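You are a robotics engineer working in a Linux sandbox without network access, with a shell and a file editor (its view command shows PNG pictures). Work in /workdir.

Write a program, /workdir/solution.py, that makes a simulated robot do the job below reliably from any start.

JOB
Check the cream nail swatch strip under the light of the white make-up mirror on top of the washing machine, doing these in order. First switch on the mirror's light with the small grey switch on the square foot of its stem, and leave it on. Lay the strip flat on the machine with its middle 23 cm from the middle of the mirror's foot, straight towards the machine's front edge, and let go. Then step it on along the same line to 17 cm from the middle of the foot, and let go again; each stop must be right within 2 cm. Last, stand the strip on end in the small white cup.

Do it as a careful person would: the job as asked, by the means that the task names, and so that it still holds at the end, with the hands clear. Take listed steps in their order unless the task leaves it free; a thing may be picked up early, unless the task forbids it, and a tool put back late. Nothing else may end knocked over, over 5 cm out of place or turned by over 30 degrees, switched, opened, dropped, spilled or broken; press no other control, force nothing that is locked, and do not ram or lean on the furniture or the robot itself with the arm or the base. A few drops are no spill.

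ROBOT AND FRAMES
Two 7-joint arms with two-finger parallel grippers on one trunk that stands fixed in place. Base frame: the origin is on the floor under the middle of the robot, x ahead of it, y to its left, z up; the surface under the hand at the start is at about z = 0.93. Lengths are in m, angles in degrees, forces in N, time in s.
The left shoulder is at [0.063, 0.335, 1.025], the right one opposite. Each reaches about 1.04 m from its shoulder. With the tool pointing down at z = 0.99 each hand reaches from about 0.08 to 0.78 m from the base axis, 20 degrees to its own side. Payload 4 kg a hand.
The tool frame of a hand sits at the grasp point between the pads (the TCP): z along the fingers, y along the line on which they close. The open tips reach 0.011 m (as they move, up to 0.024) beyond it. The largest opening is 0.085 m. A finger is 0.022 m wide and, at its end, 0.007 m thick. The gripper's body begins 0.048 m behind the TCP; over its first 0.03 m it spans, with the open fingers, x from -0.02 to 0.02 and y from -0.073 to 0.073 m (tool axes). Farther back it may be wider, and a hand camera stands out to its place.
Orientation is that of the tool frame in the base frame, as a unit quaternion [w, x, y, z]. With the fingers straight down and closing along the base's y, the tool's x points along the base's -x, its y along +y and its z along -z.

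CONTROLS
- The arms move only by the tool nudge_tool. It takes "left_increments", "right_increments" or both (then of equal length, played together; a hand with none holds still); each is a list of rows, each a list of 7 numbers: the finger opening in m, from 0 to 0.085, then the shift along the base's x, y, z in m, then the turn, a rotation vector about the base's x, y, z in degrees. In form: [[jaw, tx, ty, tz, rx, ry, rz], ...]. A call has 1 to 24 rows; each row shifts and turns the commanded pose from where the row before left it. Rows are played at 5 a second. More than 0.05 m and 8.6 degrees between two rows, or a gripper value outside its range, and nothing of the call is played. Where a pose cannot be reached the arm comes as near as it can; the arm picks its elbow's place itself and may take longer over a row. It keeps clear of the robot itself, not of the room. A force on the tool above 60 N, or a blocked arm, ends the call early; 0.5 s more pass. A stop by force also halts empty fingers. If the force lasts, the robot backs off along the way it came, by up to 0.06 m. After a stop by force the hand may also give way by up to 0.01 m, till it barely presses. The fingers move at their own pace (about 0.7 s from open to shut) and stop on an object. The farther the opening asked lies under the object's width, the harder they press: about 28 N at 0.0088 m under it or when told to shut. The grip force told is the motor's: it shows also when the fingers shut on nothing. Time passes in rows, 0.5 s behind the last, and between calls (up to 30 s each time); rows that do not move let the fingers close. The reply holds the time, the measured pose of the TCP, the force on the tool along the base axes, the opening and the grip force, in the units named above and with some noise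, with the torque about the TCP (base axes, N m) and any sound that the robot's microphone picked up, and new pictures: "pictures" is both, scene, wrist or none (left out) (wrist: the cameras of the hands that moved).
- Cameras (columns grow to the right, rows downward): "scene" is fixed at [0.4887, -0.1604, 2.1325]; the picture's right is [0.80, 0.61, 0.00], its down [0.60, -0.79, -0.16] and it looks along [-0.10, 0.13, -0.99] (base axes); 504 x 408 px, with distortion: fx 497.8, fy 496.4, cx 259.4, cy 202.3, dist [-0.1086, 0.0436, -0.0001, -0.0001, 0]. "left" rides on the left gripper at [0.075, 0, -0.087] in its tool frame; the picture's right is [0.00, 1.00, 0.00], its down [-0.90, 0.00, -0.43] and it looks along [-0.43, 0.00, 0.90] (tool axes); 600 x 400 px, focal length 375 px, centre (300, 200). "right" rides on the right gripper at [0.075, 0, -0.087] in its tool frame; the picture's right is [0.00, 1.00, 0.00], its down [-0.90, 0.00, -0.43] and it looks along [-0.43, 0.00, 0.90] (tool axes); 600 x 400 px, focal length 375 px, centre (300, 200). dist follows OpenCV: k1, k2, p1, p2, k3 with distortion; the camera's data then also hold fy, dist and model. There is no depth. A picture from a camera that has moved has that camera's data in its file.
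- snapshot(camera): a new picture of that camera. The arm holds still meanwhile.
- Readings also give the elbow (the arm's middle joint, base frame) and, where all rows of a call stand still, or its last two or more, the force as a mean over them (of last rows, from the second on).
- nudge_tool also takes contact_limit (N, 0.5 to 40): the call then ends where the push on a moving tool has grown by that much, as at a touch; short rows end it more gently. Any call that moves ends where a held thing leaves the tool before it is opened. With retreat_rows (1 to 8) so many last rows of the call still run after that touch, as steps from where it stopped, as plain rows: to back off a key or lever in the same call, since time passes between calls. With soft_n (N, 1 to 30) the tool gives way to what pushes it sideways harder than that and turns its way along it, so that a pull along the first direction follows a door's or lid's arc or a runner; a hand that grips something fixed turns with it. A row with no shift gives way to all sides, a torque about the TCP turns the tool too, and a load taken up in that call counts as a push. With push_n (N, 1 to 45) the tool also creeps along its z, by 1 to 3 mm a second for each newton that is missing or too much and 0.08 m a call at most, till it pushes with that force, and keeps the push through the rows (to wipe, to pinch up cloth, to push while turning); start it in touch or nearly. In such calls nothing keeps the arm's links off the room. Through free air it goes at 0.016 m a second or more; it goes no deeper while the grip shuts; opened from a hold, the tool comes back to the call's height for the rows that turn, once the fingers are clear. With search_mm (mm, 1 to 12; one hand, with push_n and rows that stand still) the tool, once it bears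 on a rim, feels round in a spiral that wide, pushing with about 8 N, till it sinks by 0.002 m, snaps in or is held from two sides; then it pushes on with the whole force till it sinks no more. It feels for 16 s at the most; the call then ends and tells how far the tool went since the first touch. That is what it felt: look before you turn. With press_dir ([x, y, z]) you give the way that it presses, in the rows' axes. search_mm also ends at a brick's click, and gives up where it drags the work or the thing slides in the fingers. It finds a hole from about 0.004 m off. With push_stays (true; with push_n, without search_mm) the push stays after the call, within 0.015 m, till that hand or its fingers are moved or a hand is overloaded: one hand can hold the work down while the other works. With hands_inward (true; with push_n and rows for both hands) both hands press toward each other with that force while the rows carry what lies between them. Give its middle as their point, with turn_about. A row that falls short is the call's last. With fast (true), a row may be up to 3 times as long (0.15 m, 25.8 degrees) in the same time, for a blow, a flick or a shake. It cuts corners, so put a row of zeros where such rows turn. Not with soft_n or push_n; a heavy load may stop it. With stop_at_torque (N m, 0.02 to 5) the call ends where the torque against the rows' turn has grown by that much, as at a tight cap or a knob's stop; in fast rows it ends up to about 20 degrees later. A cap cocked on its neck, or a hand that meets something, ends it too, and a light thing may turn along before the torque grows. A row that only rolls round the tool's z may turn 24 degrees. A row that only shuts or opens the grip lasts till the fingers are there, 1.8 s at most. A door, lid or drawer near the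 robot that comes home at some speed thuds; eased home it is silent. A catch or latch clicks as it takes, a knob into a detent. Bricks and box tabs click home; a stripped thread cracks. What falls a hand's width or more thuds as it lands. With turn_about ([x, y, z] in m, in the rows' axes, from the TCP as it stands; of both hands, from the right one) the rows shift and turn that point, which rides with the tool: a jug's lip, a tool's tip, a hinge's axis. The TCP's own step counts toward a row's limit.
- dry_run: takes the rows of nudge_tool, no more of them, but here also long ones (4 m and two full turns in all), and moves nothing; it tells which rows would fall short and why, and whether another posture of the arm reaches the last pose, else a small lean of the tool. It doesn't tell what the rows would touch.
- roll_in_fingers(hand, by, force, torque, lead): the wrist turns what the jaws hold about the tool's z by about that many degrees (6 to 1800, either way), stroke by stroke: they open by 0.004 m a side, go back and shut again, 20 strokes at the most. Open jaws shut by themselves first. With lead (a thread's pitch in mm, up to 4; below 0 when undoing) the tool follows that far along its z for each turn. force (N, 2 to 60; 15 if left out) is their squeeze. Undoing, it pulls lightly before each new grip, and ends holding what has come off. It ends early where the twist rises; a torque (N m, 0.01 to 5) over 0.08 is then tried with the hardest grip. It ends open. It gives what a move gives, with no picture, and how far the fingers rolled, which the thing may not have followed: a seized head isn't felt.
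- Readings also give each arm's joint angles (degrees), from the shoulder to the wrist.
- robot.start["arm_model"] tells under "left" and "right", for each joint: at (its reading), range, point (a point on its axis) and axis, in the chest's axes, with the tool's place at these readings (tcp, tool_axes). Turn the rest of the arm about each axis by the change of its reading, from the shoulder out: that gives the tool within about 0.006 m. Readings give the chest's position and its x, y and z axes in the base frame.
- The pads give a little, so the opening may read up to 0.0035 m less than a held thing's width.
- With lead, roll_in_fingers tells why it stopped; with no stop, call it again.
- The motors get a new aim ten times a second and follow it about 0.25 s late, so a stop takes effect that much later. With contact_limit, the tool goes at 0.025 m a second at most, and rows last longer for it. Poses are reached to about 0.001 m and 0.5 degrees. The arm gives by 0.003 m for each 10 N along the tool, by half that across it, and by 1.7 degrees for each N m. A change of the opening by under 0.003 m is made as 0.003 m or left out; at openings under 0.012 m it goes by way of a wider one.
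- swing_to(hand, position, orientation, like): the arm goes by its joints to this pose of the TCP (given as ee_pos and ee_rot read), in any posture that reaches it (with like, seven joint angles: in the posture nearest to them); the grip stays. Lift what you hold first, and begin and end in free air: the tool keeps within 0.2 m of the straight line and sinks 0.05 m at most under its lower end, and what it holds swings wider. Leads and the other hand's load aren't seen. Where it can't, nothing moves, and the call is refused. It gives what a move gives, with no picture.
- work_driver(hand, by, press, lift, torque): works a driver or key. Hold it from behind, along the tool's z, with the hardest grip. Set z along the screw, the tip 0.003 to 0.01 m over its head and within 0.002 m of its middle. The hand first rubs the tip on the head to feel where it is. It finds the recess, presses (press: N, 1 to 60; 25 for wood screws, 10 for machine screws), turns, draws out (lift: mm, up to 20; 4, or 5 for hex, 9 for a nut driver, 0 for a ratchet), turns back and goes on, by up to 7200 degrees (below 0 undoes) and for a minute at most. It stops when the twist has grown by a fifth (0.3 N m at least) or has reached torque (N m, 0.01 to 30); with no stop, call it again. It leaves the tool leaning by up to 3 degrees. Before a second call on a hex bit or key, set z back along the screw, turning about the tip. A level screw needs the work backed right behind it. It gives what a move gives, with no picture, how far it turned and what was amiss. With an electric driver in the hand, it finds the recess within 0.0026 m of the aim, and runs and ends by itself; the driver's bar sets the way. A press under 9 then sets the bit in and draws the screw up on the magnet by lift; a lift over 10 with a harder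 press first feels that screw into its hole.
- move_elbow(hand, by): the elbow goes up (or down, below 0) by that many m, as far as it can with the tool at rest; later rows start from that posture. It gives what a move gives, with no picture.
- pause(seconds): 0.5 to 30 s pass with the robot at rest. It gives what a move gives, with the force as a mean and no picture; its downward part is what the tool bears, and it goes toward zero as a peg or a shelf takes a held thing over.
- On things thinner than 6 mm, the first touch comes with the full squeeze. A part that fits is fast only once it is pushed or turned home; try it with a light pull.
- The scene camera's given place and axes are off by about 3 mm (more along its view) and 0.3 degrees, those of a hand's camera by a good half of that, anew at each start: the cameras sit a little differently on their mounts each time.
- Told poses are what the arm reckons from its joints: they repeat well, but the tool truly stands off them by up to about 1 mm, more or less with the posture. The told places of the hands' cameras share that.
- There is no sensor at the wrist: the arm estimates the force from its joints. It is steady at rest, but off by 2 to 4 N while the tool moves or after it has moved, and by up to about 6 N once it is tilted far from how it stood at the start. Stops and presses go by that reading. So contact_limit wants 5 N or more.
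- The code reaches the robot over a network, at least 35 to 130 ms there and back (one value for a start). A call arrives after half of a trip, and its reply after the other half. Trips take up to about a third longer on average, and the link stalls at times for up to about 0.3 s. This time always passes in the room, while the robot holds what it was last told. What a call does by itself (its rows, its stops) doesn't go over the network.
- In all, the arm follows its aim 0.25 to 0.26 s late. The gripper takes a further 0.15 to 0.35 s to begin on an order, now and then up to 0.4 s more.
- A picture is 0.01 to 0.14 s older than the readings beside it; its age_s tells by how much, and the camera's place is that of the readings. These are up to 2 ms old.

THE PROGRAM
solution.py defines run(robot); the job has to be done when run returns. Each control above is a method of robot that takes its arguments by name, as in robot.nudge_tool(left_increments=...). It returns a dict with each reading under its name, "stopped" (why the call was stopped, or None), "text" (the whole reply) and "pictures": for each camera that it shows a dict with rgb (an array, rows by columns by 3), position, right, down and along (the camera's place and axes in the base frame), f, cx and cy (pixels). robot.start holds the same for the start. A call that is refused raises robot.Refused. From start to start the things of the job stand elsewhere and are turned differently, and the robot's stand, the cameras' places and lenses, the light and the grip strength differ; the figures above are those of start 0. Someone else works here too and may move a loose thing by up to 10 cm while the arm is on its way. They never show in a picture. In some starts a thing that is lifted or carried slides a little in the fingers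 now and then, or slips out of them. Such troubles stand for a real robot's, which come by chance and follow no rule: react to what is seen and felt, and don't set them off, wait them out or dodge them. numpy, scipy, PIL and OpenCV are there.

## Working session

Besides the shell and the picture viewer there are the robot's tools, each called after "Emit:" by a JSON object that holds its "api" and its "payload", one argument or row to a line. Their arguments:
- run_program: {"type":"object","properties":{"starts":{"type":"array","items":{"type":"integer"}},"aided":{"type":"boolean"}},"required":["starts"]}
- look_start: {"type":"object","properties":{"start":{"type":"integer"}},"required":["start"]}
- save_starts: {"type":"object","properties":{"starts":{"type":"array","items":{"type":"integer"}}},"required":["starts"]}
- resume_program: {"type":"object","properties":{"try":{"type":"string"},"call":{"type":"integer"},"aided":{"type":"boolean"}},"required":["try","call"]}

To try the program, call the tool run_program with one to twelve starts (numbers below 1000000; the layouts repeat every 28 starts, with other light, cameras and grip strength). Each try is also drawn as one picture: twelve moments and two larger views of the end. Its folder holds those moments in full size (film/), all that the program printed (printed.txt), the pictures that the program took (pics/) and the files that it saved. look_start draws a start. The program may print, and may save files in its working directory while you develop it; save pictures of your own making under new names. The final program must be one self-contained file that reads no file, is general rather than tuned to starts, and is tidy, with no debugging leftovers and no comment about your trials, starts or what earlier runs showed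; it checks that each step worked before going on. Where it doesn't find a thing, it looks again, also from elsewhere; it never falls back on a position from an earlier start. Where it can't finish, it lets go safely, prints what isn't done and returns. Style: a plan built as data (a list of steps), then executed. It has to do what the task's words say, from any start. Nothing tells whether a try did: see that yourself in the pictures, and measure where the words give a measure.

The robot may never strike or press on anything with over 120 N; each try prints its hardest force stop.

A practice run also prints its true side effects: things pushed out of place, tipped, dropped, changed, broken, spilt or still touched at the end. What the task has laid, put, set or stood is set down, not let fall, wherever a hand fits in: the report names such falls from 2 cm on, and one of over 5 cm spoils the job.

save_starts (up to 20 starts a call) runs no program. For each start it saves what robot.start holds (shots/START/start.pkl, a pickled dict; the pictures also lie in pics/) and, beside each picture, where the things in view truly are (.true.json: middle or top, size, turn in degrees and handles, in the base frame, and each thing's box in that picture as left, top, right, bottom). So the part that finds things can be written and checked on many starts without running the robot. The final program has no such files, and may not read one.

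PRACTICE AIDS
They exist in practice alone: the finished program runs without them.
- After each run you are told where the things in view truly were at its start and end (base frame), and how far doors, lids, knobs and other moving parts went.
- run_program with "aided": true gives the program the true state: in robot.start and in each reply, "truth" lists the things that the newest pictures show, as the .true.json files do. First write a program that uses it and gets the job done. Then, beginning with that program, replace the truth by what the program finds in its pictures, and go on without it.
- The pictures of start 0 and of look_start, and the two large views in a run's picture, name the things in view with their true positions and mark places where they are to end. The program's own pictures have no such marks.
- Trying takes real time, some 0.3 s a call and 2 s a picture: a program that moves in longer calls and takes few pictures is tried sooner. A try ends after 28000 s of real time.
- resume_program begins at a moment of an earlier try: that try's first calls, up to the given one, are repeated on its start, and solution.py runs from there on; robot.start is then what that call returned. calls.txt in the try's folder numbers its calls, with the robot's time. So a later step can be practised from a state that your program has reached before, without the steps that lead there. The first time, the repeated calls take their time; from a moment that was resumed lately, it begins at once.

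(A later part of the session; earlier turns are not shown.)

View /workdir/m1.png

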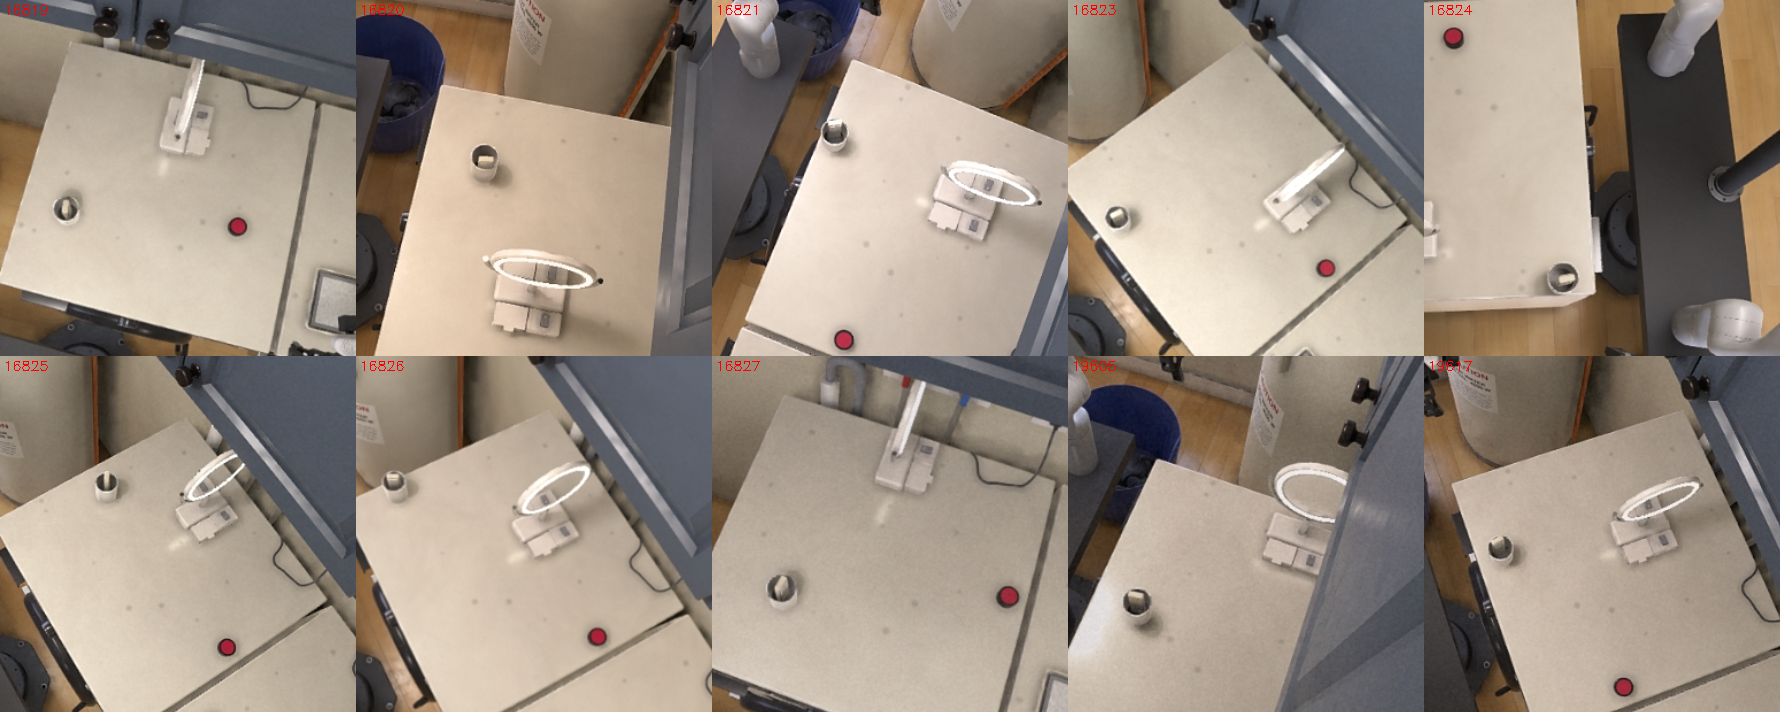

